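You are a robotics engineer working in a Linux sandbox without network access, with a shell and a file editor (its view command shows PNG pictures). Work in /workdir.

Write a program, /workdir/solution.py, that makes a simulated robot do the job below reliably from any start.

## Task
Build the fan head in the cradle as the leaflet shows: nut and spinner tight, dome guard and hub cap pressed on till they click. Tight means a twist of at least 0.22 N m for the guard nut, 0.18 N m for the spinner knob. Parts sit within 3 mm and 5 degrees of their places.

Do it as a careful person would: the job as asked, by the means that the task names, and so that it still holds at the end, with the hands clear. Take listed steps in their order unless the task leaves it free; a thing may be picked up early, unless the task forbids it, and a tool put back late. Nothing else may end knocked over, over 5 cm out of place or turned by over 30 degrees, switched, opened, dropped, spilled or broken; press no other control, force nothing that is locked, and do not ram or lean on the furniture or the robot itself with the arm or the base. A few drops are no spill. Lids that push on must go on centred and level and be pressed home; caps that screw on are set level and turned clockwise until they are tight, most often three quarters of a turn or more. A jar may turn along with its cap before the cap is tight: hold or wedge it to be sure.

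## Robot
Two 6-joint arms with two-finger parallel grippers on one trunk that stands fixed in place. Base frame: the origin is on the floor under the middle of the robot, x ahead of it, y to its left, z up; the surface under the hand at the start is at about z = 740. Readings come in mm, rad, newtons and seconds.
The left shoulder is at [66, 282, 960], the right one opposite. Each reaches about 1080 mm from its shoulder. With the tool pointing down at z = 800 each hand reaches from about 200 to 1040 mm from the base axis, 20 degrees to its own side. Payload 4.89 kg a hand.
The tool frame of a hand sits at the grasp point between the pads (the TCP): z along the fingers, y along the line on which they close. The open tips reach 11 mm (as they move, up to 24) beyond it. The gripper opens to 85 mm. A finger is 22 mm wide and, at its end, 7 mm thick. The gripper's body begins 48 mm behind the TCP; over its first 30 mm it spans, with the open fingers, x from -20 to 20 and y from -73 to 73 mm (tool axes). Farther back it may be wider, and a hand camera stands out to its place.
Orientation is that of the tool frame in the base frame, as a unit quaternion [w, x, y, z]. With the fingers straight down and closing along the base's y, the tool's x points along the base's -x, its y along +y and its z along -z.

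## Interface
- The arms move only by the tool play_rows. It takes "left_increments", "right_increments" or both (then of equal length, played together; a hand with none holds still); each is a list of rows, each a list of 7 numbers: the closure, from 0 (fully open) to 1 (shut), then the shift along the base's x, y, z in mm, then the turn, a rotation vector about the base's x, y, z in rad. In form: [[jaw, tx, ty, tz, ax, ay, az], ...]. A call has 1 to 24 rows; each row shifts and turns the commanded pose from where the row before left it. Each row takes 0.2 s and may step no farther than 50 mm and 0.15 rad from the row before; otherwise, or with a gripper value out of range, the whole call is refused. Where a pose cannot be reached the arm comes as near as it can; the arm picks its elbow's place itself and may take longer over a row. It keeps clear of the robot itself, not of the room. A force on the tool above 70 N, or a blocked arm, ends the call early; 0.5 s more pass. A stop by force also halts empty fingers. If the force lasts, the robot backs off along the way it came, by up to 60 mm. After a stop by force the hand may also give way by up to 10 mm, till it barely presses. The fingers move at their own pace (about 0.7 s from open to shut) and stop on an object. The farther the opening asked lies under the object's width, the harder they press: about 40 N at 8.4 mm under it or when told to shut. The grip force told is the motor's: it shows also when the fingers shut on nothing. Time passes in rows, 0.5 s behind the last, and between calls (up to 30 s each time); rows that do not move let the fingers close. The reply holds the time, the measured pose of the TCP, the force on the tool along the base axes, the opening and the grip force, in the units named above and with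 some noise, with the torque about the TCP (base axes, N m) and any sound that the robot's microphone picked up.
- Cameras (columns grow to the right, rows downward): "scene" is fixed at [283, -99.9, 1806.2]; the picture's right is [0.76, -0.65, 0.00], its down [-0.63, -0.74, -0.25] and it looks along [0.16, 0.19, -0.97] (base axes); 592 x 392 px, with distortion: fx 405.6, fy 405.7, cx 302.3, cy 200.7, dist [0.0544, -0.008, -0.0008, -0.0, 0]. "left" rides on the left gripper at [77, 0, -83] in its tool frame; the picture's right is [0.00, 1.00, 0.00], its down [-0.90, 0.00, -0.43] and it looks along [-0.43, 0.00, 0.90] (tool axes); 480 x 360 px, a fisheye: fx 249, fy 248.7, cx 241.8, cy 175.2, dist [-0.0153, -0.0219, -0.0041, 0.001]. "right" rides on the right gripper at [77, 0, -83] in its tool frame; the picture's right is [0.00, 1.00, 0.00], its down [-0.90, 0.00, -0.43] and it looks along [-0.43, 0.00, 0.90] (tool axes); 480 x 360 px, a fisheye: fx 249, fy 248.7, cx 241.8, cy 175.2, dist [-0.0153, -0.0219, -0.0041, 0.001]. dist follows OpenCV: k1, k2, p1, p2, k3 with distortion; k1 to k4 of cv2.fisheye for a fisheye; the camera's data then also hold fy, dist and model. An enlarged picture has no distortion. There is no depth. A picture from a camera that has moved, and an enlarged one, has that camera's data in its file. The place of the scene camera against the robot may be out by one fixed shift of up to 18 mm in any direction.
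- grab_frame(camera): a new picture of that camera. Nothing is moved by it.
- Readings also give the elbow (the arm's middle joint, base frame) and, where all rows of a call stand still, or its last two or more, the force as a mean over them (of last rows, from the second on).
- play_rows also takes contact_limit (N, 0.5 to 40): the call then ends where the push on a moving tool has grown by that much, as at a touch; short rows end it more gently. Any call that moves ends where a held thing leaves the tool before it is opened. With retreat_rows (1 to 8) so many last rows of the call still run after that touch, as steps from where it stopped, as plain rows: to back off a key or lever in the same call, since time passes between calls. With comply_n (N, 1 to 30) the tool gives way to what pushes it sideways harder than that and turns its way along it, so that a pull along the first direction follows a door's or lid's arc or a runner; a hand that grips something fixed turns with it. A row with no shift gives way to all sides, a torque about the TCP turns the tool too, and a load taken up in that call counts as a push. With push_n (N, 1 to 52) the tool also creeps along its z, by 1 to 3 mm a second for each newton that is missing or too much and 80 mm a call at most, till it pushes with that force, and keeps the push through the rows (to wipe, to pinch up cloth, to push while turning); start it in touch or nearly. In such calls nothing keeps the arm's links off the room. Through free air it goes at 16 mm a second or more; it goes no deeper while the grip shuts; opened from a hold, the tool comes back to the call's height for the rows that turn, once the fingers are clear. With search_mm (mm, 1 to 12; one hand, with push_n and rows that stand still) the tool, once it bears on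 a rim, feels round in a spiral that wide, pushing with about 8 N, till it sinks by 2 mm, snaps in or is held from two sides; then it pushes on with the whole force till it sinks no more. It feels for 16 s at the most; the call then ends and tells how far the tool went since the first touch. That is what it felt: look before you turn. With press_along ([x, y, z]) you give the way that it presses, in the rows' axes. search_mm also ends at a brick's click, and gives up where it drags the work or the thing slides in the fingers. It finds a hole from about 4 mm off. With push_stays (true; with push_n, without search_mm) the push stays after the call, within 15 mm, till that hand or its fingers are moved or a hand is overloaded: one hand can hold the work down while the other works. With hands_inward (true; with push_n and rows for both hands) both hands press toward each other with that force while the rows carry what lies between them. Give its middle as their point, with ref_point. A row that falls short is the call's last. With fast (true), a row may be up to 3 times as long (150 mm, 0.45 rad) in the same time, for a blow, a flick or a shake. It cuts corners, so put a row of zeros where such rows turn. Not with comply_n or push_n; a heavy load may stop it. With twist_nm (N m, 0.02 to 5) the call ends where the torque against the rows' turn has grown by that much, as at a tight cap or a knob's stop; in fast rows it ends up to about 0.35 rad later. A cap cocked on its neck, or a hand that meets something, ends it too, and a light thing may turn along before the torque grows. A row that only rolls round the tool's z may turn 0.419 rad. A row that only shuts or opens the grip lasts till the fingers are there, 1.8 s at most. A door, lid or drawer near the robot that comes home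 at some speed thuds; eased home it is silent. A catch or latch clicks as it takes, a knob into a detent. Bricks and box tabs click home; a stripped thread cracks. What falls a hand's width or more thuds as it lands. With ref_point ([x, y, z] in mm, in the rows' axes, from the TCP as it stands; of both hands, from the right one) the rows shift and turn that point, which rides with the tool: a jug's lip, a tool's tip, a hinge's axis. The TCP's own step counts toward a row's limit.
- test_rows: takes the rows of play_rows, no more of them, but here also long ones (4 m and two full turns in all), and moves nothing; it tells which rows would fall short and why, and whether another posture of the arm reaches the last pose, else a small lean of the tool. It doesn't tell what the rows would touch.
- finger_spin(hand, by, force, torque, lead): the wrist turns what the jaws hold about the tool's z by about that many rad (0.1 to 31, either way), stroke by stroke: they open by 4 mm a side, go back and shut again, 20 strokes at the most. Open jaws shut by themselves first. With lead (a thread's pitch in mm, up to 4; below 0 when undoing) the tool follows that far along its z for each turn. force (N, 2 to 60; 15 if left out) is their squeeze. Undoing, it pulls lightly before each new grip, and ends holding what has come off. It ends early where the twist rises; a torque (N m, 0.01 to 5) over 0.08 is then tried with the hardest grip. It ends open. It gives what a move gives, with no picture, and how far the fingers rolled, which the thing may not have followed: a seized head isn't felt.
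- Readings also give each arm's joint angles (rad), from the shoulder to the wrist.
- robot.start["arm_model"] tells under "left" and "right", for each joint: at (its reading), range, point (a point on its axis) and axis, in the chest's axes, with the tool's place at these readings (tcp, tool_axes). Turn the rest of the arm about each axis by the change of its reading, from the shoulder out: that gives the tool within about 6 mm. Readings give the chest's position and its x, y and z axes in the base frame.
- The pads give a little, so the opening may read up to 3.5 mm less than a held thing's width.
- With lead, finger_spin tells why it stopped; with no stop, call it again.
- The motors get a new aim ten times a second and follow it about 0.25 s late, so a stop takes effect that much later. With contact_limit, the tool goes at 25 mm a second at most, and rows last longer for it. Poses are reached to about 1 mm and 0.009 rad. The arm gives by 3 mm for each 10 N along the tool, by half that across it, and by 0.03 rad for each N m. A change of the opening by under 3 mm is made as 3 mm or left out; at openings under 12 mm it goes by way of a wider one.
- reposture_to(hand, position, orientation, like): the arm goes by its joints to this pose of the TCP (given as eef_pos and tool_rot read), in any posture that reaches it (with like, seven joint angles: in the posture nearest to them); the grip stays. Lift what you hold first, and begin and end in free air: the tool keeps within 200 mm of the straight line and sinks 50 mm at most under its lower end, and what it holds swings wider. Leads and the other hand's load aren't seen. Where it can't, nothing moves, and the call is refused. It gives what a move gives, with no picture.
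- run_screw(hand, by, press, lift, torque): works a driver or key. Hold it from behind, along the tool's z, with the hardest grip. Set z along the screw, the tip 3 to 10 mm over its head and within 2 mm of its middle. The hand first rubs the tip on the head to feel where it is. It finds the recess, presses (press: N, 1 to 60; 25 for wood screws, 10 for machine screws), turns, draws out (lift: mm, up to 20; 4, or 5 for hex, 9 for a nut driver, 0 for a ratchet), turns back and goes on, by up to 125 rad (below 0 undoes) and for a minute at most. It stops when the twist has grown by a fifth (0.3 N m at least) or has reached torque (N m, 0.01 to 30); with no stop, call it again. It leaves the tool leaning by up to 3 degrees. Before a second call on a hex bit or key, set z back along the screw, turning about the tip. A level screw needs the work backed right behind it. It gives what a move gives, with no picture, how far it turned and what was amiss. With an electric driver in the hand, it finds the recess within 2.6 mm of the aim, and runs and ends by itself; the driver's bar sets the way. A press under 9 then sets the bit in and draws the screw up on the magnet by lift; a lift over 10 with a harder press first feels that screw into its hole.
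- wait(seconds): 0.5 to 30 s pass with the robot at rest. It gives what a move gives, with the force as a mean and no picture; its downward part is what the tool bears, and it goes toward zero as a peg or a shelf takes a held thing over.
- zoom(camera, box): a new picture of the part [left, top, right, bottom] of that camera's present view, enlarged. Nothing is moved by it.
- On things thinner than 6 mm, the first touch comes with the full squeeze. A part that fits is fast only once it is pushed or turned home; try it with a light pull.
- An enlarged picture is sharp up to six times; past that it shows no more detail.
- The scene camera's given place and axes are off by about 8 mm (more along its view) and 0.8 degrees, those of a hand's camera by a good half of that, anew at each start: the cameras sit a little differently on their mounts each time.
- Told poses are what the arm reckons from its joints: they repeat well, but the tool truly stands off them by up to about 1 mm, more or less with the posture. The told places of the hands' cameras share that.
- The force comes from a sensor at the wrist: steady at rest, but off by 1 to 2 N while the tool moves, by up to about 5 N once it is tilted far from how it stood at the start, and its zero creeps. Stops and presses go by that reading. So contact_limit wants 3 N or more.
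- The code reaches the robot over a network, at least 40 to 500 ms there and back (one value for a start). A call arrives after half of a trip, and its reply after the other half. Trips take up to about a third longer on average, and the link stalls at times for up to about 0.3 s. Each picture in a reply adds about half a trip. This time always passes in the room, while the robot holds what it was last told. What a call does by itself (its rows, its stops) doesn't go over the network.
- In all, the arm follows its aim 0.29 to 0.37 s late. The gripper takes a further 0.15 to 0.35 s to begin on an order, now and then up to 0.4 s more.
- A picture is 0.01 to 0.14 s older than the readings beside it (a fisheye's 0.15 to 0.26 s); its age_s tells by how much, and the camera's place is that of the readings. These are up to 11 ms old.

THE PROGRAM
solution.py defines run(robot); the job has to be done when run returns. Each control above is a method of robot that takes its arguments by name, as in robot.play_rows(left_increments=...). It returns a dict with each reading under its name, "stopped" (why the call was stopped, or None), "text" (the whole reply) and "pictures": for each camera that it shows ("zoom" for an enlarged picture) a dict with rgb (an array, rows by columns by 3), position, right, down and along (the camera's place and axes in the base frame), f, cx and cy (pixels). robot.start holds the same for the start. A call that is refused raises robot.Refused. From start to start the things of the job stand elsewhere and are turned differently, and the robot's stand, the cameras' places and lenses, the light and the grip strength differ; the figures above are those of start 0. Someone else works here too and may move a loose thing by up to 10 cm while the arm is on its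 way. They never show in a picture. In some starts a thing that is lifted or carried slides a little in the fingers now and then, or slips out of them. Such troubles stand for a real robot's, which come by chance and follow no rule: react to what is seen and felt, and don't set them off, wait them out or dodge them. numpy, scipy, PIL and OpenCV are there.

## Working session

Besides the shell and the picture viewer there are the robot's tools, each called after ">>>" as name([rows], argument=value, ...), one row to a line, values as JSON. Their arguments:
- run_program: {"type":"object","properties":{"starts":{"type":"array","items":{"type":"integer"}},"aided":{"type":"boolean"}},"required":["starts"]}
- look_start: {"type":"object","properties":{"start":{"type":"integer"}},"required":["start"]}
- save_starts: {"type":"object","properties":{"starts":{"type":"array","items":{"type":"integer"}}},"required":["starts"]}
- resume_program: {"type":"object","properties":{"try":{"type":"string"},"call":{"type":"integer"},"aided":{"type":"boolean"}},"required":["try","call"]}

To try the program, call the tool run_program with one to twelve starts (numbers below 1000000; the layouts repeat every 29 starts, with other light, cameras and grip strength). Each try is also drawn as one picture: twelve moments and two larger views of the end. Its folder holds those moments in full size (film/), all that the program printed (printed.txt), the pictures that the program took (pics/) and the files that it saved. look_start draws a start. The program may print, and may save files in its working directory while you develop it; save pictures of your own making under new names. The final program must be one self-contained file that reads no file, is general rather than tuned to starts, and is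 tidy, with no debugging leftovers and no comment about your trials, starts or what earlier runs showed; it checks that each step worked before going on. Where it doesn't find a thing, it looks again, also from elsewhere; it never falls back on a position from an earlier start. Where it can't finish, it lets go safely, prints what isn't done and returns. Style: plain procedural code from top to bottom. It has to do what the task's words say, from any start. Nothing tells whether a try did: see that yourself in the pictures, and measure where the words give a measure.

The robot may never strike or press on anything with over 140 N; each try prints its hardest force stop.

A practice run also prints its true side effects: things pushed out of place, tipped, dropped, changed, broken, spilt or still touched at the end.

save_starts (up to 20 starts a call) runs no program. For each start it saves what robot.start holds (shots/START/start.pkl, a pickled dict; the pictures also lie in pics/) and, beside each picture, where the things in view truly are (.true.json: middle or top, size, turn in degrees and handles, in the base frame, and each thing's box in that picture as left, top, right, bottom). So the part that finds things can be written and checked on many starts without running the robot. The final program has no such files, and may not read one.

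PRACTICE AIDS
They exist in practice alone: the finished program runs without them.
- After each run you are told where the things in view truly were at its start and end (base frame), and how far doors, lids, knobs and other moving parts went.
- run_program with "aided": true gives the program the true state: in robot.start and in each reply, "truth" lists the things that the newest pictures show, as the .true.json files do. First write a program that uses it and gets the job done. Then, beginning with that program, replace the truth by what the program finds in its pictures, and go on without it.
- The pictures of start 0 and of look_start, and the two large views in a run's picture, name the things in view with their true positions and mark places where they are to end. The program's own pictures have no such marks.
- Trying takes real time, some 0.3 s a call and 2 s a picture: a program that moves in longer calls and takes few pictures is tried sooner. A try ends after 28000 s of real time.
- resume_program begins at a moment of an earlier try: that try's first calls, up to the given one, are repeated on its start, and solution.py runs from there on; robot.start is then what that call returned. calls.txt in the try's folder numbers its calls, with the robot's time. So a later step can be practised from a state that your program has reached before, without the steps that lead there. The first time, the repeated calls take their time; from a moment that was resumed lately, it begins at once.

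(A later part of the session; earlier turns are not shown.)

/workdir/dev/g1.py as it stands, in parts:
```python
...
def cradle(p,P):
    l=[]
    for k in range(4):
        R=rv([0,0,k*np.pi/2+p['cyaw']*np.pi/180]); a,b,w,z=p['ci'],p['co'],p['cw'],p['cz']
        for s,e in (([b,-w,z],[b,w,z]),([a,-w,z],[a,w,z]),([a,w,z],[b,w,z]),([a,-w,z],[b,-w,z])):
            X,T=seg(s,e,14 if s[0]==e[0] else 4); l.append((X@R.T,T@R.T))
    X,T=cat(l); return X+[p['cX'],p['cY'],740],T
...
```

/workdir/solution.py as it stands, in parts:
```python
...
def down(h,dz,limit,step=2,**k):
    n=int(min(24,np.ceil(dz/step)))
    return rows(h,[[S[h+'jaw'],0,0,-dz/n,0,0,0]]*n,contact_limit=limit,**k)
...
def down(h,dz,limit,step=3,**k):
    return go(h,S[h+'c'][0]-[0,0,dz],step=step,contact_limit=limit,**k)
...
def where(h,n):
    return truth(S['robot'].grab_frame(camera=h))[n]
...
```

```bash
cd /workdir; cat > src/a_vision.py <<'EOF'
"""Builds the fan head in its cradle, in the leaflet's order.

The hand cameras find the cradle and the parts by their outlines; the cradle also serves to
calibrate each camera. Every part is measured in the hand, lowered by touch, screwed or pressed
home where it has to be, and checked in a picture. Lengths are in mm, angles in rad.
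"""
import cv2
import numpy as np
from scipy.spatial.transform import Rotation

TABLE = 740.0
UP = np.array([0.0, 0.0, 1.0])


# ---------------------------------------------------------------- outlines of the parts

def rot(vector):
    return Rotation.from_rotvec(vector).as_matrix()


def about_z(angle):
    return rot([0, 0, angle])


def elements(base, out, near, far):
    """Edge elements in a part's frame (z from its foot), four vectors each: where the edge shows
    when its wall faces the camera, where it shows when the wall faces away, the level direction
    out of the part, and the wall's normal. near and far are (distance along out, height)."""
    base, out = np.broadcast_arrays(np.array(base, float), np.array(out, float))
    (a, low), (b, high) = near, far or near
    return np.stack([base + a * out + low * UP, base + b * out + high * UP, out, (high - low) * out + (a - b) * UP], axis=1)


def ring(count, near, far=None, hole=False):
    angle = (np.arange(count) + 0.5) * 2 * np.pi / count
    out = np.stack([np.cos(angle), np.sin(angle), 0 * angle], axis=1)
    if hole:
        return elements([0, 0, 0], -out, (-near[0], near[1]), far and (-far[0], far[1]))
    return elements([0, 0, 0], out, near, far)


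def side(count, half, near, far=None, hole=False):
    base = np.outer(np.linspace(-half, half, count), [0, 1, 0])
    if hole:
        return elements(base, [-1, 0, 0], (-near[0], near[1]), far and (-far[0], far[1]))
    return elements(base, [1, 0, 0], near, far)


def fourfold(*pieces):
    return np.vstack([piece @ about_z(k * np.pi / 2).T for k in range(4) for piece in pieces])


def blade():
    edge = ring(20, (24, -1), (24, 1))[np.r_[0:7, 13:20]]
    edge[:, :2] += [41, 0, 10] + 0.32 * edge[:, :2, 1:2] * UP
    return edge


# Per thing: the picture channel in which it stands out, whether its yaw shows, and its outline.
LOOKS = {
    'cradle': ('dark', True, fourfold(side(10, 16, (33.8, 8), (33.8, 30)), side(10, 16, (25.5, 8), (27.7, 30), hole=True))),
    'motor': ('light', True, fourfold(side(12, 18, (25, 54)))),
    'bowl guard': ('light', False, np.vstack([ring(40, (26.6, 2.5)), ring(24, (10.3, 2.5), hole=True),
                                              ring(36, (81, 39)), ring(36, (78, 39), hole=True)])),
    'guard nut': ('dark', False, np.vstack([ring(60, (19.8, 0), (19.6, 12)), ring(20, (10.2, 0), (10.2, 12.5), hole=True)])),
    'impeller': ('blue', True, fourfold(blade())),
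    'spinner knob': ('red', False, ring(48, (13, 0), (13, 12))),
    'dome guard': ('light', False, np.vstack([ring(40, (21, 50)), ring(30, (51.5, 39)), ring(30, (48.5, 39), hole=True),
                                              ring(30, (84.7, 10)), ring(30, (81.7, 10), hole=True)])),
    'hub cap': ('blue', False, ring(60, (18, 0), (18, 10))),
}
ON_TABLE = {'motor': 'bright', 'guard nut': 'grey'}


# ---------------------------------------------------------------- finding outlines in pictures

def prepare(shot, mount):
    """A picture with its camera's pose corrected by mount, and the channels made from it."""
    u, _, vt = np.linalg.svd(np.array([shot['right'], shot['down'], shot['along']], float).T)
    rgb = cv2.GaussianBlur(np.asarray(shot['rgb'], np.float32), (0, 0), 0.8)
    r, g, b = (c - np.median(c) for c in np.log(rgb + 12).transpose(2, 0, 1))
    light, tint = (r + g + b) / 3, b - (r + g) / 2
    gaudy = cv2.dilate(np.uint8((light > 0.33) | (abs(tint) > 0.25) | (abs(r - g) > 0.15)), np.ones((5, 5)))
    pic = {'eye': np.array(shot['position'], float), 'axes': u @ vt, 'f': float(shot['f']),
           'centre': np.array([shot['cx'], shot['cy']], float), 'rgb': rgb,
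           'light': light / 0.1, 'dark': -light / 0.1, 'bright': np.maximum(light, 0) / 0.2,
           'grey': np.where(gaudy, np.float32('nan'), (2 * tint - light) / 0.12),
           'red': (r - g) / 0.3, 'blue': (b - r) / 0.3}
    return remount(pic, mount)


def remount(pic, change):
    return dict(pic, eye=pic['eye'] + pic['axes'] @ change[:3], axes=pic['axes'] @ rot(change[3:]))


def project(pic, points):
    seen = (points - pic['eye']) @ pic['axes']
    return seen[..., :2] / seen[..., 2:] * pic['f'] + pic['centre']


def sample(image, columns, rows):
    return cv2.remap(image, np.float32(columns), np.float32(rows), cv2.INTER_LINEAR, borderValue=(np.nan,) * 3)


def finger_reach(opening):
    """How far the finger tips stand beyond the TCP at an opening."""
    return np.sqrt(57.15 ** 2 - (opening / 2 - 5.5) ** 2) - 32.9


def in_view(pic, points):
    """Which points lie in the picture and not behind the fingers."""
    pixels = project(pic, points)
    clear = ((pixels > 3) & (pixels < np.array(pic['rgb'].shape[1::-1]) - 4)).all(axis=1)
    tcp, axes, opening = pic['tool']
    eye, points = (pic['eye'] - tcp) @ axes, (points - tcp) @ axes
    for x in (11, 0, -11):
        _, y, z = (eye + (points - eye) * ((x - eye[0]) / np.minimum(points[:, :1] - eye[0], -1e-6))).T
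        back, beside = finger_reach(opening) + 1 - z, abs(y) - opening / 2
        clear &= ~((points[:, 0] < x + 2) & (back > 0) & (beside > -1) & (beside < 14 + 0.75 * back))
    return clear


def match(pic, channel, outline, places, turn, gap):
    """For each of the places, the share of the outline that the picture shows there."""
    near, far, out, wall = np.float32(outline @ turn.T @ pic['axes']).transpose(1, 0, 2)
    scores = []
    for block in np.array_split(np.float32((places - pic['eye']) @ pic['axes']), len(places) // 500 + 1):
        facing = block @ wall.T + (far * wall).sum(axis=1) < 0
        seen = [block[:, k, None] + np.where(facing, near[:, k], far[:, k]) for k in range(3)]
        sides = []
        for step in (-gap * out, gap * out):
            scale = pic['f'] / (seen[2] + step[:, 2])
            sides.append(sample(pic[channel], *((seen[k] + step[:, k]) * scale + float(pic['centre'][k]) for k in range(2))))
        scores.append(np.nan_to_num(np.tanh(sides[0] - sides[1])).mean(axis=1))
    return np.concatenate(scores)


def grid(reach, step, axes=((1, 0, 0), (0, 1, 0))):
    ticks = np.arange(-reach, reach + step / 2, step)
    return np.stack(np.meshgrid(ticks, ticks), axis=-1).reshape(-1, 2) @ np.array(axes, float)


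def best_near(pic, name, place, yaw):
    """The best (score, place, yaw) of a standing thing within a few mm and degrees of a guess."""
    channel, has_yaw, outline = LOOKS[name]
    places = place + grid(4, 0.8)
    tries = [(match(pic, ON_TABLE.get(name, channel), outline, places, about_z(a), 1.6), a)
             for a in yaw + np.radians(np.arange(-8, 9, 2) if has_yaw else [0])]
    scores, yaw = max(tries, key=lambda t: t[0].max())
    return scores.max(), places[scores.argmax()], yaw


def candidates(pic, name, places, count=3):
    """The likeliest of the places for a standing thing, as (score, place, yaw), best first."""
    channel, has_yaw, outline = LOOKS[name]
    places = places[in_view(pic, places)]
    if len(places) == 0:
        return []
    yaws = np.radians(np.arange(0, 90, 10) if has_yaw else [0])
    scores = np.array([match(pic, ON_TABLE.get(name, channel), outline, places, about_z(yaw), 2.5) for yaw in yaws])
    found = []
    for _ in range(count):
        k, i = np.unravel_index(scores.argmax(), scores.shape)
        scores[:, np.linalg.norm(places - places[i], axis=1) < 12] = -1
        found.append(best_near(pic, name, places[i], yaws[k]))
    return sorted(found, key=lambda f: -f[0])


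def trace(pic, name, place, turn, window):
    """The picture's edges within a window across the outline: the outline's points, the edges'
    pixels, their normals scaled to mm, and how many points were in view."""
    channel, _, outline = LOOKS[name]
    near, far, out, wall = outline.transpose(1, 0, 2)
    facing = (((pic['eye'] - place) @ turn - far) * wall).sum(axis=1) > 0
    own = np.where(facing[:, None], near, far)
    points = place + own @ turn.T
    pixels = project(pic, points)
    along = project(pic, points + 0.1 * np.cross(UP, out) @ turn.T) - pixels
    along /= np.linalg.norm(along, axis=1, keepdims=True)
    across = along[:, ::-1] * [1, -1]
    across *= np.sign(((project(pic, points + 0.1 * out @ turn.T) - pixels) * across).sum(axis=1, keepdims=True))
    scale = pic['f'] / np.linalg.norm(place - pic['eye'])
    half = int(max(5, 2 * window * scale))
    ticks = np.arange(-half - 2, half + 3) / 2
    lines = [(pixels + k * along)[:, None] + across[:, None] * ticks[:, None] for k in (-1.5, 0, 1.5)]
    colour, level = (sum(sample(pic[c], at[..., 0], at[..., 1]) for at in lines) / 3 for c in ('rgb', channel))
    slope = np.nan_to_num(np.linalg.norm(colour[:, 2:] - colour[:, :-2], axis=2))
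    left, middle, right = slope[:, :-2], slope[:, 1:-1], slope[:, 2:]
    peak = (middle >= left) & (middle > right) & (middle > 1.5) & (level[:, 4:] < level[:, :-4])
    merit = peak * np.sqrt(middle) * np.exp(-0.5 * (ticks[2:-2] / (0.35 * half)) ** 2)
    best = np.arange(len(own)), merit.argmax(axis=1)
    bend = np.minimum(left[best] - 2 * middle[best] + right[best], -1e-6)
    offset = ticks[2:-2][best[1]] + 0.25 * (left[best] - right[best]) / bend
    visible = in_view(pic, points)
    good = peak[best] & visible
    return own[good], (pixels + across * offset[:, None])[good], across[good] / scale, visible.sum()


def refine(pics, name, place, turn, slack, basis=np.eye(3), windows=(2.5, 1.5, 0.8)):
    """Fits a thing's pose to the edges in the pictures. slack holds how far the guess may be off:
    shifts along and turns about the basis' axes and, if given, six errors of the camera's mount.
    Returns the place, the turn, the share of the outline that fits and the mount's errors."""
    slack = np.pad(np.array(slack, float), (0, 12 - len(slack)))

    def unpack(x):
        x = x * slack
        return place + basis @ x[:3], rot(basis @ x[3:6]) @ turn, [remount(pic, x[6:]) for pic in pics]

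    def misfit(x):
        at, turned, views = unpack(x)
        return np.concatenate([((project(view, at + own @ turned.T) - pixels) * normals).sum(axis=1)
                               for view, (own, pixels, normals, _) in zip(views, traces)])

    x = np.zeros(12)
    for window in windows:
        at, turned, views = unpack(x)
        traces = [trace(view, name, at, turned, window) for view in views]
        for _ in range(5):
            errors = misfit(x)
            slopes = np.stack([(misfit(x + 1e-3 * e) - errors) / 1e-3 for e in np.eye(12)], axis=1)
            weighted = slopes.T / (1 + (errors / (0.3 * window)) ** 2) / 0.5 ** 2
            x = x - np.linalg.solve(weighted @ slopes + np.eye(12), weighted @ errors + x)
    share = (abs(misfit(x)) < 0.6).sum() / max(20, sum(t[3] for t in traces))
    return *unpack(x)[:2], share, x[6:] * slack[6:]
EOF
cat > src/b_robot.py <<'EOF'


# ---------------------------------------------------------------- moving and looking

DOWN = np.diag([-1.0, 1.0, -1.0])
CAMERA = np.array([77.0, 0.0, -83.0])
CAMERA_AXES = np.array([[0, 1, 0], [-0.903, 0, -0.429], [-0.429, 0, 0.903]]).T
PARK = {'left': (400, 480, 1090), 'right': (400, -480, 1090)}

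# The state of the run. A pose is (x, y, z, lean about x, lean about y, yaw) of a tool pointing down.
robot = None
reading = {}
aim, jaw, mount, axis, places = {}, {}, {}, {}, {}


def orientation(pose):
    return rot([pose[3], pose[4], 0]) @ about_z(pose[5]) @ DOWN


def pose_of(position, axes, near_yaw):
    lean = np.cross(axes[:, 2], UP)
    lean *= 1 / np.sinc(np.arccos(np.clip(-axes[2, 2], -1, 1)) / np.pi)
    level = rot(-lean) @ axes @ DOWN
    yaw = np.arctan2(level[1, 0], level[0, 0])
    return np.array([*position, *lean[:2], near_yaw + (yaw - near_yaw + np.pi) % (2 * np.pi) - np.pi])


def upright(x, y, z, yaw=0.0):
    return np.array([x, y, z, 0, 0, yaw], float)


def measured(hand):
    w, x, y, z = reading[hand + '_tool_rot']
    joints = reading[hand + '_joint angles']
    return pose_of(reading[hand + '_eef_pos'], Rotation.from_quat([x, y, z, w]).as_matrix(), joints[0] - joints[-1])


def width(hand):
    return reading[hand + '_grip_width']


def call(control, **arguments):
    reading.clear()
    reading.update(getattr(robot, control)(**arguments))
    log(control, arguments)  #DEV


def closure(opening):
    return float(np.clip(1 - opening / 85, 0, 1))


def rows_along(hand, poses):
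    return [[jaw[hand], *map(float, b[:3] - a[:3]),
             *map(float, Rotation.from_matrix(orientation(b) @ orientation(a).T).as_rotvec())]
            for a, b in zip(poses, poses[1:])]


def move(hand, pose, step=40.0, **options):
    """Takes the tool to a pose in a straight line; tells whether it got there."""
    start = aim[hand]
    change = pose - start
    count = int(max(np.linalg.norm(change[:3]) / step, np.linalg.norm(change[3:]) / 0.13)) + 1
    rows = rows_along(hand, list(np.linspace(start, pose, count + 1)) + [pose] * (0 if options else 2))
    for first in range(0, len(rows), 24):
        call('play_rows', **{hand + '_increments': rows[first:first + 24]}, **options)
        if reading['stopped']:
            break
    error = measured(hand) - pose
    arrived = not reading['stopped'] and np.linalg.norm(error[:3]) < 3 and np.linalg.norm(error[3:]) < 0.03
    aim[hand] = pose + (0.3 if arrived else 1) * error
    return arrived


def rise(hand, z):
    move(hand, np.array([*aim[hand][:2], max(z, aim[hand][2]), *aim[hand][3:]]))


def lower(hand, pose):
    """Goes down slowly; stops at a light touch and then tells False."""
    return move(hand, pose, step=2.5, contact_limit=4)


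def grip(hand, opening):
    jaw[hand] = closure(opening)
    call('play_rows', **{hand + '_increments': [[jaw[hand], 0, 0, 0, 0, 0, 0]]})


def push(hand, force, rows=6):
    call('play_rows', **{hand + '_increments': [[jaw[hand], 0, 0, 0, 0, 0, 0]] * rows}, push_n=force)
    aim[hand] = measured(hand)


def reachable(hand, *poses):
    reply = robot.test_rows(**{hand + '_increments': rows_along(hand, [aim[hand], *poses])})
    note('test', reply['text'][:300], [k for k in reply])  #DEV
    return 'short' not in reply['text']


def travel(hand, pose):
    """Takes the empty hand to a pose, over everything on the table, with the other arm out of the way."""
    for other in PARK:
        if other != hand and np.linalg.norm(aim[other][:3] - PARK[other]) > 10:
            rise(other, PARK[other][2])
            move(other, upright(*PARK[other]))
    height = max(pose[2], TABLE + 200)
    rise(hand, height)
    move(hand, np.array([*pose[:2], max(height, min(aim[hand][2], height + 100)), *pose[3:]]))
    return move(hand, pose)


def look(hand, point=None, radius=0):
    """An enlarged picture of what lies within a radius of a point, or of all in front of the fingers."""
    lens = robot.start['pictures'][hand]
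    rows, columns = lens['rgb'].shape[:2]
    pose = measured(hand)
    centre, half = np.array([lens['cx'], 120.0]), 120.0
    if point is not None:
        ray = ((point - pose[:3]) @ orientation(pose) - CAMERA) @ CAMERA_AXES
        across = np.hypot(*ray[:2]) + 1e-9
        centre = [lens['cx'], lens['cy']] + ray[:2] / across * np.arctan2(across, ray[2]) * lens['f']
        half = np.clip(np.arctan(radius / np.linalg.norm(ray)) * lens['f'], 45, 170)
    centre = np.clip(centre, half, [columns - half, rows - half])
    box = [int(v) for v in (*(centre - half), *(centre + half))]
    shot = robot.zoom(camera=hand, box=box)['pictures']['zoom']
    pic = dict(prepare(shot, mount[hand]), tool=(pose[:3], orientation(pose), width(hand)))
    keep(hand, shot, pic)  #DEV
    return pic
EOF
cat > src/c_job.py <<'EOF'


# ---------------------------------------------------------------- finding the cradle and the parts

# Per part, in the leaflet's order: its radius and height; the width at which the fingers hold it,
# their opening before, and the height of their tips on it; the height of its foot over the table
# where it first rests in the fan head, and when it is home; the least score of a true match.
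PARTS = {name: dict(zip(('radius', 'height', 'width', 'opening', 'tips', 'rests', 'home', 'score'), values)) for name, values in {
    'motor': (33, 114, 19.6, 44, 58, 8, 8, 0.75),
    'bowl guard': (84, 39, 3.6, 28, 31, 63, 63, 0.55),
    'guard nut': (21, 13, 39.6, 56, 2, 74, 66, 0.62),
    'impeller': (66, 28, 33.0, 46, 19, 82, 82, 0.52),
    'spinner knob': (14, 16, 25.7, 42, 2, 116, 110, 0.75),
    'dome guard': (85, 58, 43.0, 58, 42, 94, 93, 0.5),
    'hub cap': (18, 12, 35.5, 52, 2, 145, 144, 0.78),
}.items()}
THREADS = {'guard nut': (1.3, 0.42), 'spinner knob': (1.0, 0.34)}  # pitch, and the twist to tighten to
SNAPS = ('dome guard', 'hub cap')
BOWL_RIM = 79.6
done = []


def on_table(xy):
    return np.array([xy[0], xy[1], TABLE])


def apart(a, b):
    return np.linalg.norm((np.asarray(a) - b)[..., :2], axis=-1)


def yaw_of(turn):
    return np.arctan2(turn[1, 0], turn[0, 0])


def find_cradle():
    for hand, x, y in (('right', 480, 0), ('left', 480, 230), ('right', 620, -50), ('left', 620, 230), ('right', 420, -230)):
        travel(hand, upright(x, y, TABLE + 360))
        for score, place, yaw in candidates(look(hand), 'cradle', on_table((x, y)) + grid(330, 3), 1):
            if score > 0.8:
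                return place, yaw
    raise RuntimeError('the cradle was not found')


def calibrate(hand, place, yaw):
    """Works out the camera's mount and the cradle's pose for this hand from several views of the cradle."""
    pics = []
    for dx, dy, height, heading in ((0, 0, 150, 1.5), (0, 0, 150, -1.5), (0, 50, 240, -0.7), (-70, -40, 200, 0), (50, 0, 145, 0), (0, 0, 145, 0)):
        pose = upright(*(place + [dx, dy, height]), heading)
        move(hand, pose) if pics else travel(hand, pose)
        pics.append(look(hand, place + 20 * UP, 70))
        score, seen, yaw = candidates(pics[-1], 'cradle', place + grid(24, 2), 1)[0]
        pics[-1]['seen'] = (score, seen)
    pics = [pic for pic in pics if pic['seen'][0] > 0.7]
    if len(pics) < 4:
        raise RuntimeError('the cradle could not be measured')
    place, turn = np.mean([pic['seen'][1] for pic in pics], axis=0), about_z(yaw)
    place, turn, share, mount[hand] = refine_mount(pics, place, turn)
    note('calibrated', hand, place, np.degrees(yaw_of(turn)), share, mount[hand] * [1, 1, 1, 1e3, 1e3, 1e3])  #DEV
    if share < 0.5:
        raise RuntimeError('the cradle could not be measured')
    axis[hand] = place
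    places['cradle'] = place, yaw_of(turn)


def refine_mount(pics, place, turn):
    """Fits the mount first to where each picture shows the cradle, then to the cradle's edges."""
    rows, misses = [], []
    for pic in pics:
        seen = pic['seen'][1] + 25 * UP
        ray = (seen - pic['eye']) / (seen - pic['eye'])[2]
        rows.append(np.hstack([np.eye(2), -(np.eye(3) - np.outer(ray, UP))[:2] @ pic['axes']]))
        misses.append((seen - place)[:2])
    x = np.linalg.lstsq(np.vstack(rows + [np.diag([0, 0, 0.2, 0.2, 0.2])]), np.concatenate(misses + [np.zeros(5)]), rcond=None)[0]
    shift = np.array([*x[2:], 0, 0, 0])
    place, turn, share, rest = refine([remount(pic, shift) for pic in pics], 'cradle', place + [*x[:2], 0], turn,
                                      [5, 5, 0, 0, 0, 0.05, 3, 3, 3, 0.005, 0.005, 0.005])
    return place, turn, share, shift + rest


def taken(name):
    """The discs of table that the cradle and the other loose parts cover, as (place, radius)."""
    return [(places[other][0], PARTS[other]['radius'] if other in PARTS else 41) for other in places if other != name]


def open_places(name, around, reach):
    points = on_table(around) + grid(reach, 3)
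    for place, radius in taken(name):
        points = points[apart(points, place) > 0.8 * radius + 0.3 * PARTS[name]['radius']]
    return points


def survey_views(hand, offsets, yaw=0.0):
    pics = []
    for offset in offsets:
        x, y = places['cradle'][0][:2] + offset
        pose = upright(max(x, 330), y, TABLE + 360, yaw)
        move(hand, pose) if pics else travel(hand, pose)
        pics.append(look(hand))
    return pics


def identify(pics, names):
    """Notes the places of those parts that show well in all the pictures that have them in view."""
    for name in sorted(names, key=lambda n: -PARTS[n]['radius']):
        places.pop(name, None)
        rated = []
        for pic in pics:
            for _, place, yaw in candidates(pic, name, open_places(name, pic['tool'][0], 330)):
                outline = place + LOOKS[name][2][:, 1] @ about_z(yaw).T
                scores = [best_near(view, name, place, yaw)[0] for view in pics if in_view(view, outline).mean() > 0.9]
                if scores:
                    rated.append(((max(scores) + np.mean(scores)) / 2, place, yaw))
        rated.sort(key=lambda r: -r[0])
        if rated and rated[0][0] > PARTS[name]['score']:
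            places[name] = rated[0][1:]
        note('identify', name, rated[0], [round(r[0], 2) for r in rated if apart(r[1], rated[0][1]) > 15][:1])  #DEV


def survey(names):
    """Looks over the table for parts, and again from other stations for those still missing."""
    for right, left, yaw in ((((100, -170), (-120, -170), (-120, 90)), ((100, 90), (100, 350), (-120, 350)), 0.0),
                             (((0, -300), (-180, -300), (-180, -30), (40, -30)), ((150, 220), (0, 480), (-150, 480), (-150, 220)), 0.6)):
        identify(survey_views('right', right, -yaw) + survey_views('left', left, yaw), names)
        names = [name for name in names if name not in places]
        if not names:
            return
    raise RuntimeError('not found: ' + ', '.join(names))


def sight(hand, name, reach):
    """Measures a loose part near its noted place; gives how far it lies from there, or None if it doesn't show."""
    part, before = PARTS[name], places[name][0]
    pic = look(hand, before + min(part['height'], 50) / 2 * UP, part['radius'] + reach + 12)
    for score, place, yaw in candidates(pic, name, open_places(name, before, reach))[:1]:
        place, turn, share, _ = refine([pic], name, place, about_z(yaw), [2, 2, 0, 0, 0, 0.05 * LOOKS[name][1]])
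        note('sight', name, round(score, 2), place, round(np.degrees(yaw_of(turn)), 1), round(share, 2))  #DEV
        if score > part['score'] - 0.1 * (apart(place, before) < 5):
            places[name] = place, yaw_of(turn)
            return apart(place, before)
    return None


# ---------------------------------------------------------------- picking up and putting down

def obstacles(name, built):
    """Upright cylinders (place, radius, top) that stand for all but the named part."""
    centre, yaw = places['cradle']
    things = [(centre, 39, 31)] + [(centre + about_z(yaw) @ [x, y, 0], 20, 8) for x in (-30, 0, 30) for y in (-30, 0, 30)]
    things += [(centre, radius, top) for part, radius, top in (('motor', 33, 63), ('motor', 10, 122), ('bowl guard', 85, 102),
                                                               ('dome guard', 70, 125), ('dome guard', 50, 151)) if part in built]
    return things + [(places[other][0], PARTS[other]['radius'], PARTS[other]['height']) for other in PARTS if other in places and other != name]


def clearance(pose, opening, things):
    """The least room between the open hand at a pose and the things."""
    tip, gap = finger_reach(opening), opening / 2
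    shape = [(x, s * y, z) for s in (-1, 1) for half, y, z in ((11, gap, tip), (11, gap + 8, tip), (11, gap + 14, tip - 12), (14, gap + 26, tip - 28),
                                                               (20, gap + 36, -35), (20, 73, -48), (20, 36, -48), (20, 0, -48), (40, 25, -80))
             for x in (-half, 0, half)] + [(x, y, -62) for x in (55, 80, 105) for y in (-22, 0, 22)]
    points = pose[:3] + np.array(shape) @ orientation(pose).T
    return min(np.maximum(apart(points, place) - radius, points[:, 2] - TABLE - top).min() for place, radius, top in things)


def grasps(name, place, built):
    """The poses in which a hand could take a part, as (room, pose), the handiest first."""
    part, things = PARTS[name], obstacles(name, built)
    options = []
    for yaw in np.radians(np.arange(-170, 171, 10)):
        for offset in (BOWL_RIM, -BOWL_RIM) if name == 'bowl guard' else (0,):
            pose = upright(*(place + about_z(yaw) @ [0, offset, part['tips'] + finger_reach(part['width'])]), yaw)
            room = clearance(pose, part['opening'], things)
            options.append((min(room, 12) - 2 * abs(yaw) - 0.01 * apart(pose[:3], axis['left']), room, pose))
    return [option[1:] for option in sorted(options, key=lambda option: -option[0])]


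def holding(hand, name):
    return abs(width(hand) - PARTS[name]['width']) < 3.5 and width(hand) > 1.2


def pick(name):
    """Takes a part from the table; gives the hand, and the part's place and turn in the tool's frame."""
    part, avoided = PARTS[name], []
    for _ in range(8):
        place = places[name][0]
        hand = 'left' if place[1] > 0 else 'right'
        jaw[hand] = closure(part['opening'] + 20)
        travel(hand, upright(max(place[0] - 15, 330), place[1], TABLE + 250))
        if sight(hand, name, 12) is None and sight(hand, name, 130) is None:
            survey([name])
            continue
        options = [pose for room, pose in grasps(name, places[name][0], done) if room > 2 and all(abs(pose[5] - yaw) > 0.5 for yaw in avoided)]
        lift = np.array([0, 0, part['height'] - part['tips'] + 14, 0, 0, 0])
        pose = next((pose for pose in options if reachable(hand, upright(*pose[:2], TABLE + 200, pose[5]), pose)), None)
        if pose is None:
            raise RuntimeError(f'there is no room for the hand at the {name}')
        place = places[name][0]
        jaw[hand] = closure(part['opening'])
        travel(hand, pose + lift + [0, 0, 30, 0, 0, 0])
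        moved = sight(hand, name, 12) if lower(hand, pose + lift) else None
        if moved is None or moved > 3:
            continue
        pose[:2] += (places[name][0] - place)[:2]
        move(hand, pose + lift)
        if not lower(hand, pose) and measured(hand)[2] > pose[2] + 2.5:
            avoided.append(pose[5])
            continue
        grip(hand, 0)
        if holding(hand, name):
            tool = measured(hand)
            place, yaw = places.pop(name)
            return hand, (place - tool[:3]) @ orientation(tool), orientation(tool).T @ about_z(yaw)
        grip(hand, part['opening'])
    raise RuntimeError(f'the {name} could not be picked up')


def in_hand(hand, name, offset, turn):
    """Measures anew where a held part sits in the tool's frame."""
    part, (channel, _, outline) = PARTS[name], LOOKS[name]
    tool = measured(hand)
    axes = orientation(tool)
    place, turned = tool[:3] + axes @ offset, axes @ turn
    pic = look(hand, place + min(part['height'], 50) / 2 * UP, part['radius'] * 1.1 + 18)
    outline = outline[in_view(pic, place + outline[:, 1] @ turned.T)]
    shifts = grid(8, 0.5, axes.T[[0, 2]])
    scores = match(pic, channel, outline, place + shifts, turned, 0.8) - 0.01 * np.linalg.norm(shifts, axis=1)
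    place, turned, share, _ = refine([pic], name, place + shifts[scores.argmax()], turned, [1, 1, 1, 0.02, 0.02, 0.03 * LOOKS[name][1]], axes)
    note('in hand', name, 'was', offset, 'shift', shifts[scores.argmax()] @ axes, round(scores.max(), 2), 'now', (place - tool[:3]) @ axes,  #DEV
         'tilt', np.degrees(turned[:2, 2]), 'yaw', np.degrees(yaw_of(turned)), round(share, 2), 'at', place)  #DEV
    return (place - tool[:3]) @ axes, axes.T @ turned


def pose_for(name, offset, turn, place, yaw):
    """The tool's pose, at about that yaw, that stands a held part upright at a place."""
    part_yaw = yaw_of(about_z(yaw) @ DOWN @ turn)
    if name == 'motor':
        part_yaw += (places['cradle'][1] - part_yaw + np.pi / 4) % (np.pi / 2) - np.pi / 4
    axes = about_z(part_yaw) @ turn.T
    return pose_of(place - axes @ offset, axes, yaw)


def carry(hand, name, offset, turn, place, yaw):
    """Carries a held part to a place in the air, clear of all on the way; tells whether it is still held."""
    radius, centre = PARTS[name]['radius'], places['cradle'][0]
    tool = aim[hand]
    start = on_table(tool[:3] + orientation(tool) @ offset)
    room = max([r for at, r, top in obstacles(name, done) if apart(at, centre) < 1]) + radius + 10
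    aside = on_table(centre + (start - centre) * max(1, room / apart(start, centre)))
    if apart(aside, start) > 1 and done:
        move(hand, tool + [0, 0, 14, 0, 0, 0])
        move(hand, tool + [*(aside - start)[:2], 14, 0, 0, 0])
    else:
        aside = start
    way = np.linspace(aside, place, 30)
    tops = [top for at, r, top in obstacles(name, done) if apart(way, at).min() < r + radius + (100 if top > 60 else 20)]
    height = max(place[2], TABLE + max(tops, default=0) + 15)
    move(hand, tool + [*(aside - start)[:2], height - TABLE, 0, 0, 0])
    if holding(hand, name):
        move(hand, pose_for(name, offset, turn, np.array([*place[:2], height]), yaw))
    if holding(hand, name) and height > place[2] + 1:
        move(hand, pose_for(name, offset, turn, place, yaw))
    return holding(hand, name)


def free_spot(name):
    """A place among the parts where this one can be reached once the guards are on."""
    centre, radius = places['cradle'][0], PARTS[name]['radius']
    rims = [place[:2] + r * np.array([np.cos(a), np.sin(a)]) for place, r in taken(None) for a in np.arange(0, 6.28, 0.4)]
    hull = cv2.convexHull(np.float32(rims))
    spots = centre + grid(400, 10)
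    spots = spots[apart(spots, centre) > 170]
    room = np.min([apart(spots, place) - r for place, r in taken(name)], axis=0) - radius
    inside = np.array([cv2.pointPolygonTest(hull, (float(x), float(y)), True) for x, y, _ in spots]) - radius
    merit = 10 * np.minimum(room, 35) + 20 * np.minimum(inside, 5) - apart(spots, places[name][0]) - 2 * np.maximum(320 - spots[:, 0], 0)
    return spots[merit.argmax()]


def set_down(hand, name, offset, turn, spot, yaw):
    """Stands a held part on the table."""
    places[name] = spot, 0.0
    if carry(hand, name, offset, turn, spot + 20 * UP, yaw):
        lower(hand, pose_for(name, offset, turn, spot - 3 * UP, yaw))
    grip(hand, PARTS[name]['opening'])
    rise(hand, TABLE + 200)


def make_room():
    """Moves aside the parts that no hand could reach once the guards overhang the cradle."""
    names = list(PARTS)
    for name in names[2:]:
        if max(room for room, pose in grasps(name, places[name][0], names[:names.index(name)]) if abs(pose[5]) < 2) < 12:
            spot = free_spot(name)
            note('moving', name, 'from', places[name][0], 'to', spot)  #DEV
            hand, offset, turn = pick(name)
            options = [pose for room, pose in grasps(name, spot, done)]
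            set_down(hand, name, offset, turn, spot, options[0][5])


# ---------------------------------------------------------------- building

def seat(hand, name, offset, turn):
    """Lowers a held part onto the fan head till it rests where it should; tells whether it does."""
    part = PARTS[name]
    clear = max([31] + [PARTS[other]['home'] + PARTS[other]['height'] for other in done]) + 6
    if not carry(hand, name, offset, turn, axis[hand] + (clear + 14) * UP, 0.0):
        return False
    hops = [(0, 0)] * 2 + [r * np.array([np.cos(a), np.sin(a)]) for r, n in ((1.8, 6), (3.6, 10)) for a in np.arange(n) * 2 * np.pi / n]
    for k, hop in enumerate(hops):
        target = axis[hand] + [*hop, 0]
        if k % 6 < 2:
            offset, turn = in_hand(hand, name, offset, turn)
        move(hand, pose_for(name, offset, turn, target + clear * UP, 0.0))
        lower(hand, pose_for(name, offset, turn, target + (part['rests'] - 4) * UP, 0.0))
        if not holding(hand, name):
            return False
        tool = measured(hand)
        foot = (tool[:3] + orientation(tool) @ offset)[2] - TABLE
        note('seat', name, hop, 'foot', round(foot, 1), 'of', part['rests'], 'at', tool[:3] + orientation(tool) @ offset - axis[hand])  #DEV
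        if foot < part['rests'] + 2.2:
            return True
        rise(hand, tool[2] + clear + 8 - foot)
    return False


def tighten(hand, name):
    """Screws a part down till the twist is reached."""
    part, (pitch, twist) = PARTS[name], THREADS[name]
    for _ in range(6):
        move(hand, upright(*axis[hand][:2], TABLE + part['home'] + 5 + finger_reach(part['width'])))
        call('finger_spin', hand=hand, by=4 * np.pi, force=15, torque=twist, lead=pitch)
        aim[hand], jaw[hand] = measured(hand), closure(width(hand))
        note('spin', reading['text'][reading['text'].find('fingers rolled'):].replace('\n', '; '), aim[hand])  #DEV
        if 'torque asked for' in reading['text']:
            return True
    return False


def press(hand, name):
    """Presses a part with the finger tips on its top till it clicks."""
    top = TABLE + PARTS[name]['rests'] + (51 if name == 'dome guard' else 12) + finger_reach(18)
    rise(hand, top + 14)
    grip(hand, 18)
    move(hand, upright(*axis[hand][:2], top + 10))
    lower(hand, upright(*axis[hand][:2], top - 4))
    clicked = False
    for force in (20, 32, 44):
        push(hand, force)
        note('press', force, reading.get('heard'), aim[hand], reading[hand + '_ft_force'])  #DEV
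        clicked = bool(reading.get('heard'))
        if clicked:
            break
    move(hand, aim[hand] + [0, 0, 40, 0, 0, 0])
    return clicked


def inspect(hand, name, height):
    """Checks in a picture that a part sits on the axis at that height, and takes the axis from it."""
    part = PARTS[name]
    top = max(PARTS[other]['home'] + PARTS[other]['height'] for other in done + [name])
    rise(hand, TABLE + top + 45)
    jaw[hand] = 0.0
    move(hand, upright(*axis[hand][:2], TABLE + top + 45))
    grip(hand, 85)
    place = axis[hand] + height * UP
    pic = look(hand, place + min(part['height'], 50) / 2 * UP, part['radius'] + 20)
    score, seen, yaw = candidates(pic, name, place + grid(6, 2), 1)[0]
    seen, turn, share, _ = refine([pic], name, seen, about_z(yaw), [2, 2, 0, 0, 0, 0.05 * LOOKS[name][1]])
    free = refine([pic], name, seen, turn, [3, 3, 3, 0.03, 0.03, 0.05 * LOOKS[name][1]])  #DEV
    note('inspect', name, round(score, 2), seen - place, round(share, 2), 'free', free[0] - place, np.degrees(free[1][:2, 2]), round(free[2], 2))  #DEV
    if apart(seen, place) > 2.5 or share < 0.3:
        return False
    for other in axis:
        axis[other] = axis[other] + seen - place
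    return True


def install(name):
    part = PARTS[name]
    for _ in range(3):
        before = places[name]
        hand, offset, turn = pick(name)
        if seat(hand, name, offset, turn):
            break
        if holding(hand, name):
            raise RuntimeError(f'the {name} would not go on')
        places[name] = before
        grip(hand, part['opening'])
    else:
        raise RuntimeError(f'the {name} slipped out of the fingers')
    grip(hand, part['width'] + 12)
    if name in THREADS and not tighten(hand, name):
        raise RuntimeError(f'the {name} did not get tight')
    if name in SNAPS and not press(hand, name):
        raise RuntimeError(f'the {name} did not click')
    if not inspect(hand, name, part['home']):
        note('INSPECTION FAILED', name)  #DEV
    done.append(name)


def run(the_robot):
    global robot
    robot = the_robot
    reading.update(robot.start)
    for hand in PARK:
        aim[hand], jaw[hand], mount[hand] = measured(hand), 0.0, np.zeros(6)
    try:
        place, yaw = find_cradle()
        for hand in ('left', 'right'):
            calibrate(hand, place, yaw)
        survey(list(PARTS))
        make_room()
        for name in PARTS:
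            install(name)
    except RuntimeError as trouble:
        print(f'Stopped: {trouble}. Not done: ' + ', '.join(name for name in PARTS if name not in done))
    for hand in PARK:
        rise(hand, TABLE + 250)
EOF
cat > src/z_dev.py <<'EOF'


# ---- development only
import pickle, time
np.set_printoptions(precision=2, suppress=True, linewidth=200)
_log = open('log.txt', 'w', buffering=1)
_n = [0]
_names = {'motor': 'fan motor', 'impeller': 'fan impeller'}
_truth = {}


def note(*words):
    print(f"[{reading.get('t', 0):6.1f}]", *[round(float(w), 2) if isinstance(w, (float, np.floating)) else w for w in words], file=_log)
    if words[0] in ('sight', 'in hand', 'inspect') and _truth:
        t = _truth.get(_names.get(words[1], words[1]))
        print('            TRUE', t and (t['centre'][:2], t['foot_top_z'], 'tilt', t['tilt'], 'yaw', t['yaw']), file=_log)


def log(control, arguments):
    known = ('t:', 'left_', 'right_', 'chest', 'left joints', 'right joints', 'fingers rolled', 'strokes', 'stopped: the twist')
    extra = [l[:200] for l in reading['text'].split('\n') if l and not l.startswith(known) and 'changed by as much' not in l]
    if extra:
        note('   !', control, extra)


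def keep(hand, shot, pic):
    import sys
    f = sys._getframe(2)
    _n[0] += 1
    name = f.f_locals.get('name', '')
    pickle.dump(dict(shot, hand=hand, tool=pic['tool'], mount=mount[hand], name=name, t=reading['t'], truth=dict(_truth),
                     axis=axis.get(hand), state={k: f.f_locals[k] for k in ('offset', 'turn', 'place', 'before', 'height') if k in f.f_locals}),
                open(f"p{_n[0]:03d}_{f.f_code.co_name}_{name.split(' ')[0]}.pkl", 'wb'))


_run = run


def run(the_robot):
    zoom = the_robot.zoom

    class Proxy:
        def __getattr__(self, k):
            return getattr(the_robot, k)

        def zoom(self, **k):
            r = zoom(**k)
            _truth.clear()
            _truth.update({t['name']: t for t in r.get('truth') or []})
            return r
    _run(Proxy())
    note('END', done, time.process_time())
EOF
cat > build.sh <<'EOF'
#!/bin/bash
cd /workdir
if [ "$1" = final ]; then cat src/a_vision.py src/b_robot.py src/c_job.py | grep -v '#DEV$' > solution.py
else cat src/a_vision.py src/b_robot.py src/c_job.py src/z_dev.py $2 > solution.py; fi
python3 -m py_compile solution.py && wc -l solution.py
EOF
chmod +x build.sh; cat > dev/e15.py <<'EOF'
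def run(robot):
    for rows in ([[0,-100,0,0,0,0,0]],[[0,-100,0,0,0,0,0],[0,0,0,-250,0,0,0]],[[0,-400,-300,0,0,0,0],[0,0,0,-280,0,0,0]],[[0,0,0,0,0,0,-3.12]],[[0,900,0,0,0,0,0]],[[0,-430,-230,-100,0,0,0],[0,0,0,-200,0,0,0]]):
        r=robot.test_rows(left_increments=rows); print(rows,r)
EOF
cp dev/e15.py solution.py
```

```text
(no output)
```

>>> run_program(starts=[0], aided=true)

```text
start 0: the program ran to its end; ended at 1 s after 6 calls; force stops 0; side effects: none; picture: runs/023_start0/film.png
truly, at the start (base frame, mm): fan motor middle [297.0, 148.0, 797.0], turned 149.0 degrees; bowl guard middle [477.0, 260.0, 759.0], turned -166.0 degrees; fan impeller middle [311.0, -207.0, 754.0], turned -37.0 degrees; guard nut middle [308.0, 288.0, 746.0], turned -143.0 degrees; spinner knob middle [509.0, 89.0, 748.0], turned 122.0 degrees; dome guard middle [551.0, -219.0, 769.0], turned -57.0 degrees; hub cap middle [365.0, 62.0, 746.0], turned 141.0 degrees; leaflet middle [808.0, 19.0, 873.0], turned -91.0 degrees; blue plug middle [485.0, 471.0, 747.0], turned -90.0 degrees; green plug middle [430.0, 471.0, 747.0], turned -90.0 degrees; red plug middle [375.0, 459.0, 747.0], turned -90.0 degrees
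truly, at the end (base frame, mm): fan motor middle [297.0, 148.0, 797.0], turned 149.0 degrees; bowl guard middle [477.0, 260.0, 759.0], turned -166.0 degrees; fan impeller middle [311.0, -207.0, 754.0], turned -37.0 degrees; guard nut middle [308.0, 288.0, 746.0], turned -143.0 degrees; spinner knob middle [509.0, 89.0, 748.0], turned 122.0 degrees; dome guard middle [551.0, -219.0, 769.0], turned -57.0 degrees; hub cap middle [365.0, 62.0, 746.0], turned 141.0 degrees; leaflet middle [808.0, 19.0, 873.0], turned -91.0 degrees; blue plug middle [485.0, 471.0, 747.0], turned -90.0 degrees; green plug middle [430.0, 471.0, 747.0], turned -90.0 degrees; red plug middle [375.0, 459.0, 747.0], turned -90.0 degrees
0, 169.0, 58.0], 'yaw': -57.0, 'tilt': 0, 'foot_top_z': [740.0, 797.0]}, {'name': 'hub cap', 'centre': [365.0, 62.0, 746.0], 'size': [36.0, 36.0, 12.0], 'yaw': 141.0, 'tilt': 0, 'foot_top_z': [740.0, 752.0]}, {'name': 'leaflet', 'centre': [808.0, 19.0, 873.0], 'size': [420.0, 193.0, 265.0], 'yaw': -91.0, 'tilt': 0, 'foot_top_z': [740.0, 1005.0]}, {'name': 'blue plug', 'centre': [485.0, 471.0, 747.0], 'size': [14.0, 14.0, 48.0], 'yaw': -90.0, 'tilt': 90, 'foot_top_z': [740.0, 754.0]}, {'name': 'green plug', 'centre': [430.0, 471.0, 747.0], 'size': [14.0, 14.0, 48.0], 'yaw': -90.0, 'tilt': 90, 'foot_top_z': [740.0, 754.0]}, {'name': 'red plug', 'centre': [375.0, 459.0, 747.0], 'size': [14.0, 14.0, 48.0], 'yaw': -90.0, 'tilt': 90, 'foot_top_z': [740.0, 754.0]}], 'pictures': {}}
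[[0, -430, -230, -100, 0, 0, 0], [0, 0, 0, -200, 0, 0, 0]] {'stopped': None, 'text': 'every row is in reach', 'every row is in reach': '', 'truth': [{'name': 'fan motor', 'centre': [297.0, 148.0, 797.0], 'size': [50.0, 50.0, 114.0], 'yaw': 149.0, 'tilt': 0, 'foot_top_z': [740.0, 854.0]}, {'name': 'bowl guard', 'centre': [477.0, 260.0, 759.0], 'size': [167.0, 167.0, 39.0], 'yaw': -166.0, 'tilt': 0, 'foot_top_z': [740.0, 779.0]}, {'name': 'fan impeller', 'centre': [311.0, -207.0, 754.0], 'size': [132.0, 132.0, 28.0], 'yaw': -37.0, 'tilt': 0, 'foot_top_z': [740.0, 768.0]}, {'name': 'guard nut', 'centre': [308.0, 288.0, 746.0], 'size': [40.0, 40.0, 13.0], 'yaw': -143.0, 'tilt': 0, 'foot_top_z': [740.0, 753.0]}, {'name': 'spinner knob', 'centre': [509.0, 89.0, 748.0], 'size': [27.0, 25.0, 16.0], 'yaw': 122.0, 'tilt': 0, 'foot_top_z': [740.0, 756.0]}, {'name': 'dome guard', 'centre': [551.0, -219.0, 769.0], 'size': [169.0, 169.0, 58.0], 'yaw': -57.0, 'tilt': 0, 'foot_top_z': [740.0, 797.0]}, {'name': 'hub cap', 'centre': [365.0, 62.0, 746.0], 'size': [36.0, 36.0, 12.0], 'yaw': 141.0, 'tilt': 0, 'foot_top_z': [740.0, 752.0]}, {'name': 'leaflet', 'centre': [808.0, 19.0, 873.0], 'size': [420.0, 193.0, 265.0], 'yaw': -91.0, 'tilt': 0, 'foot_top_z': [740.0, 1005.0]}, {'name': 'blue plug', 'centre': [485.0, 471.0, 747.0], 'size': [14.0, 14.0, 48.0], 'yaw': -90.0, 'tilt': 90, 'foot_top_z': [740.0, 754.0]}, {'name': 'green plug', 'centre': [430.0, 471.0, 747.0], 'size': [14.0, 14.0, 48.0], 'yaw': -90.0, 'tilt': 90, 'foot_top_z': [740.0, 754.0]}, {'name': 'red plug', 'centre': [375.0, 459.0, 747.0], 'size': [14.0, 14.0, 48.0], 'yaw': -90.0, 'tilt': 90, 'foot_top_z': [740.0, 754.0]}], 'pictures': {}}
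```

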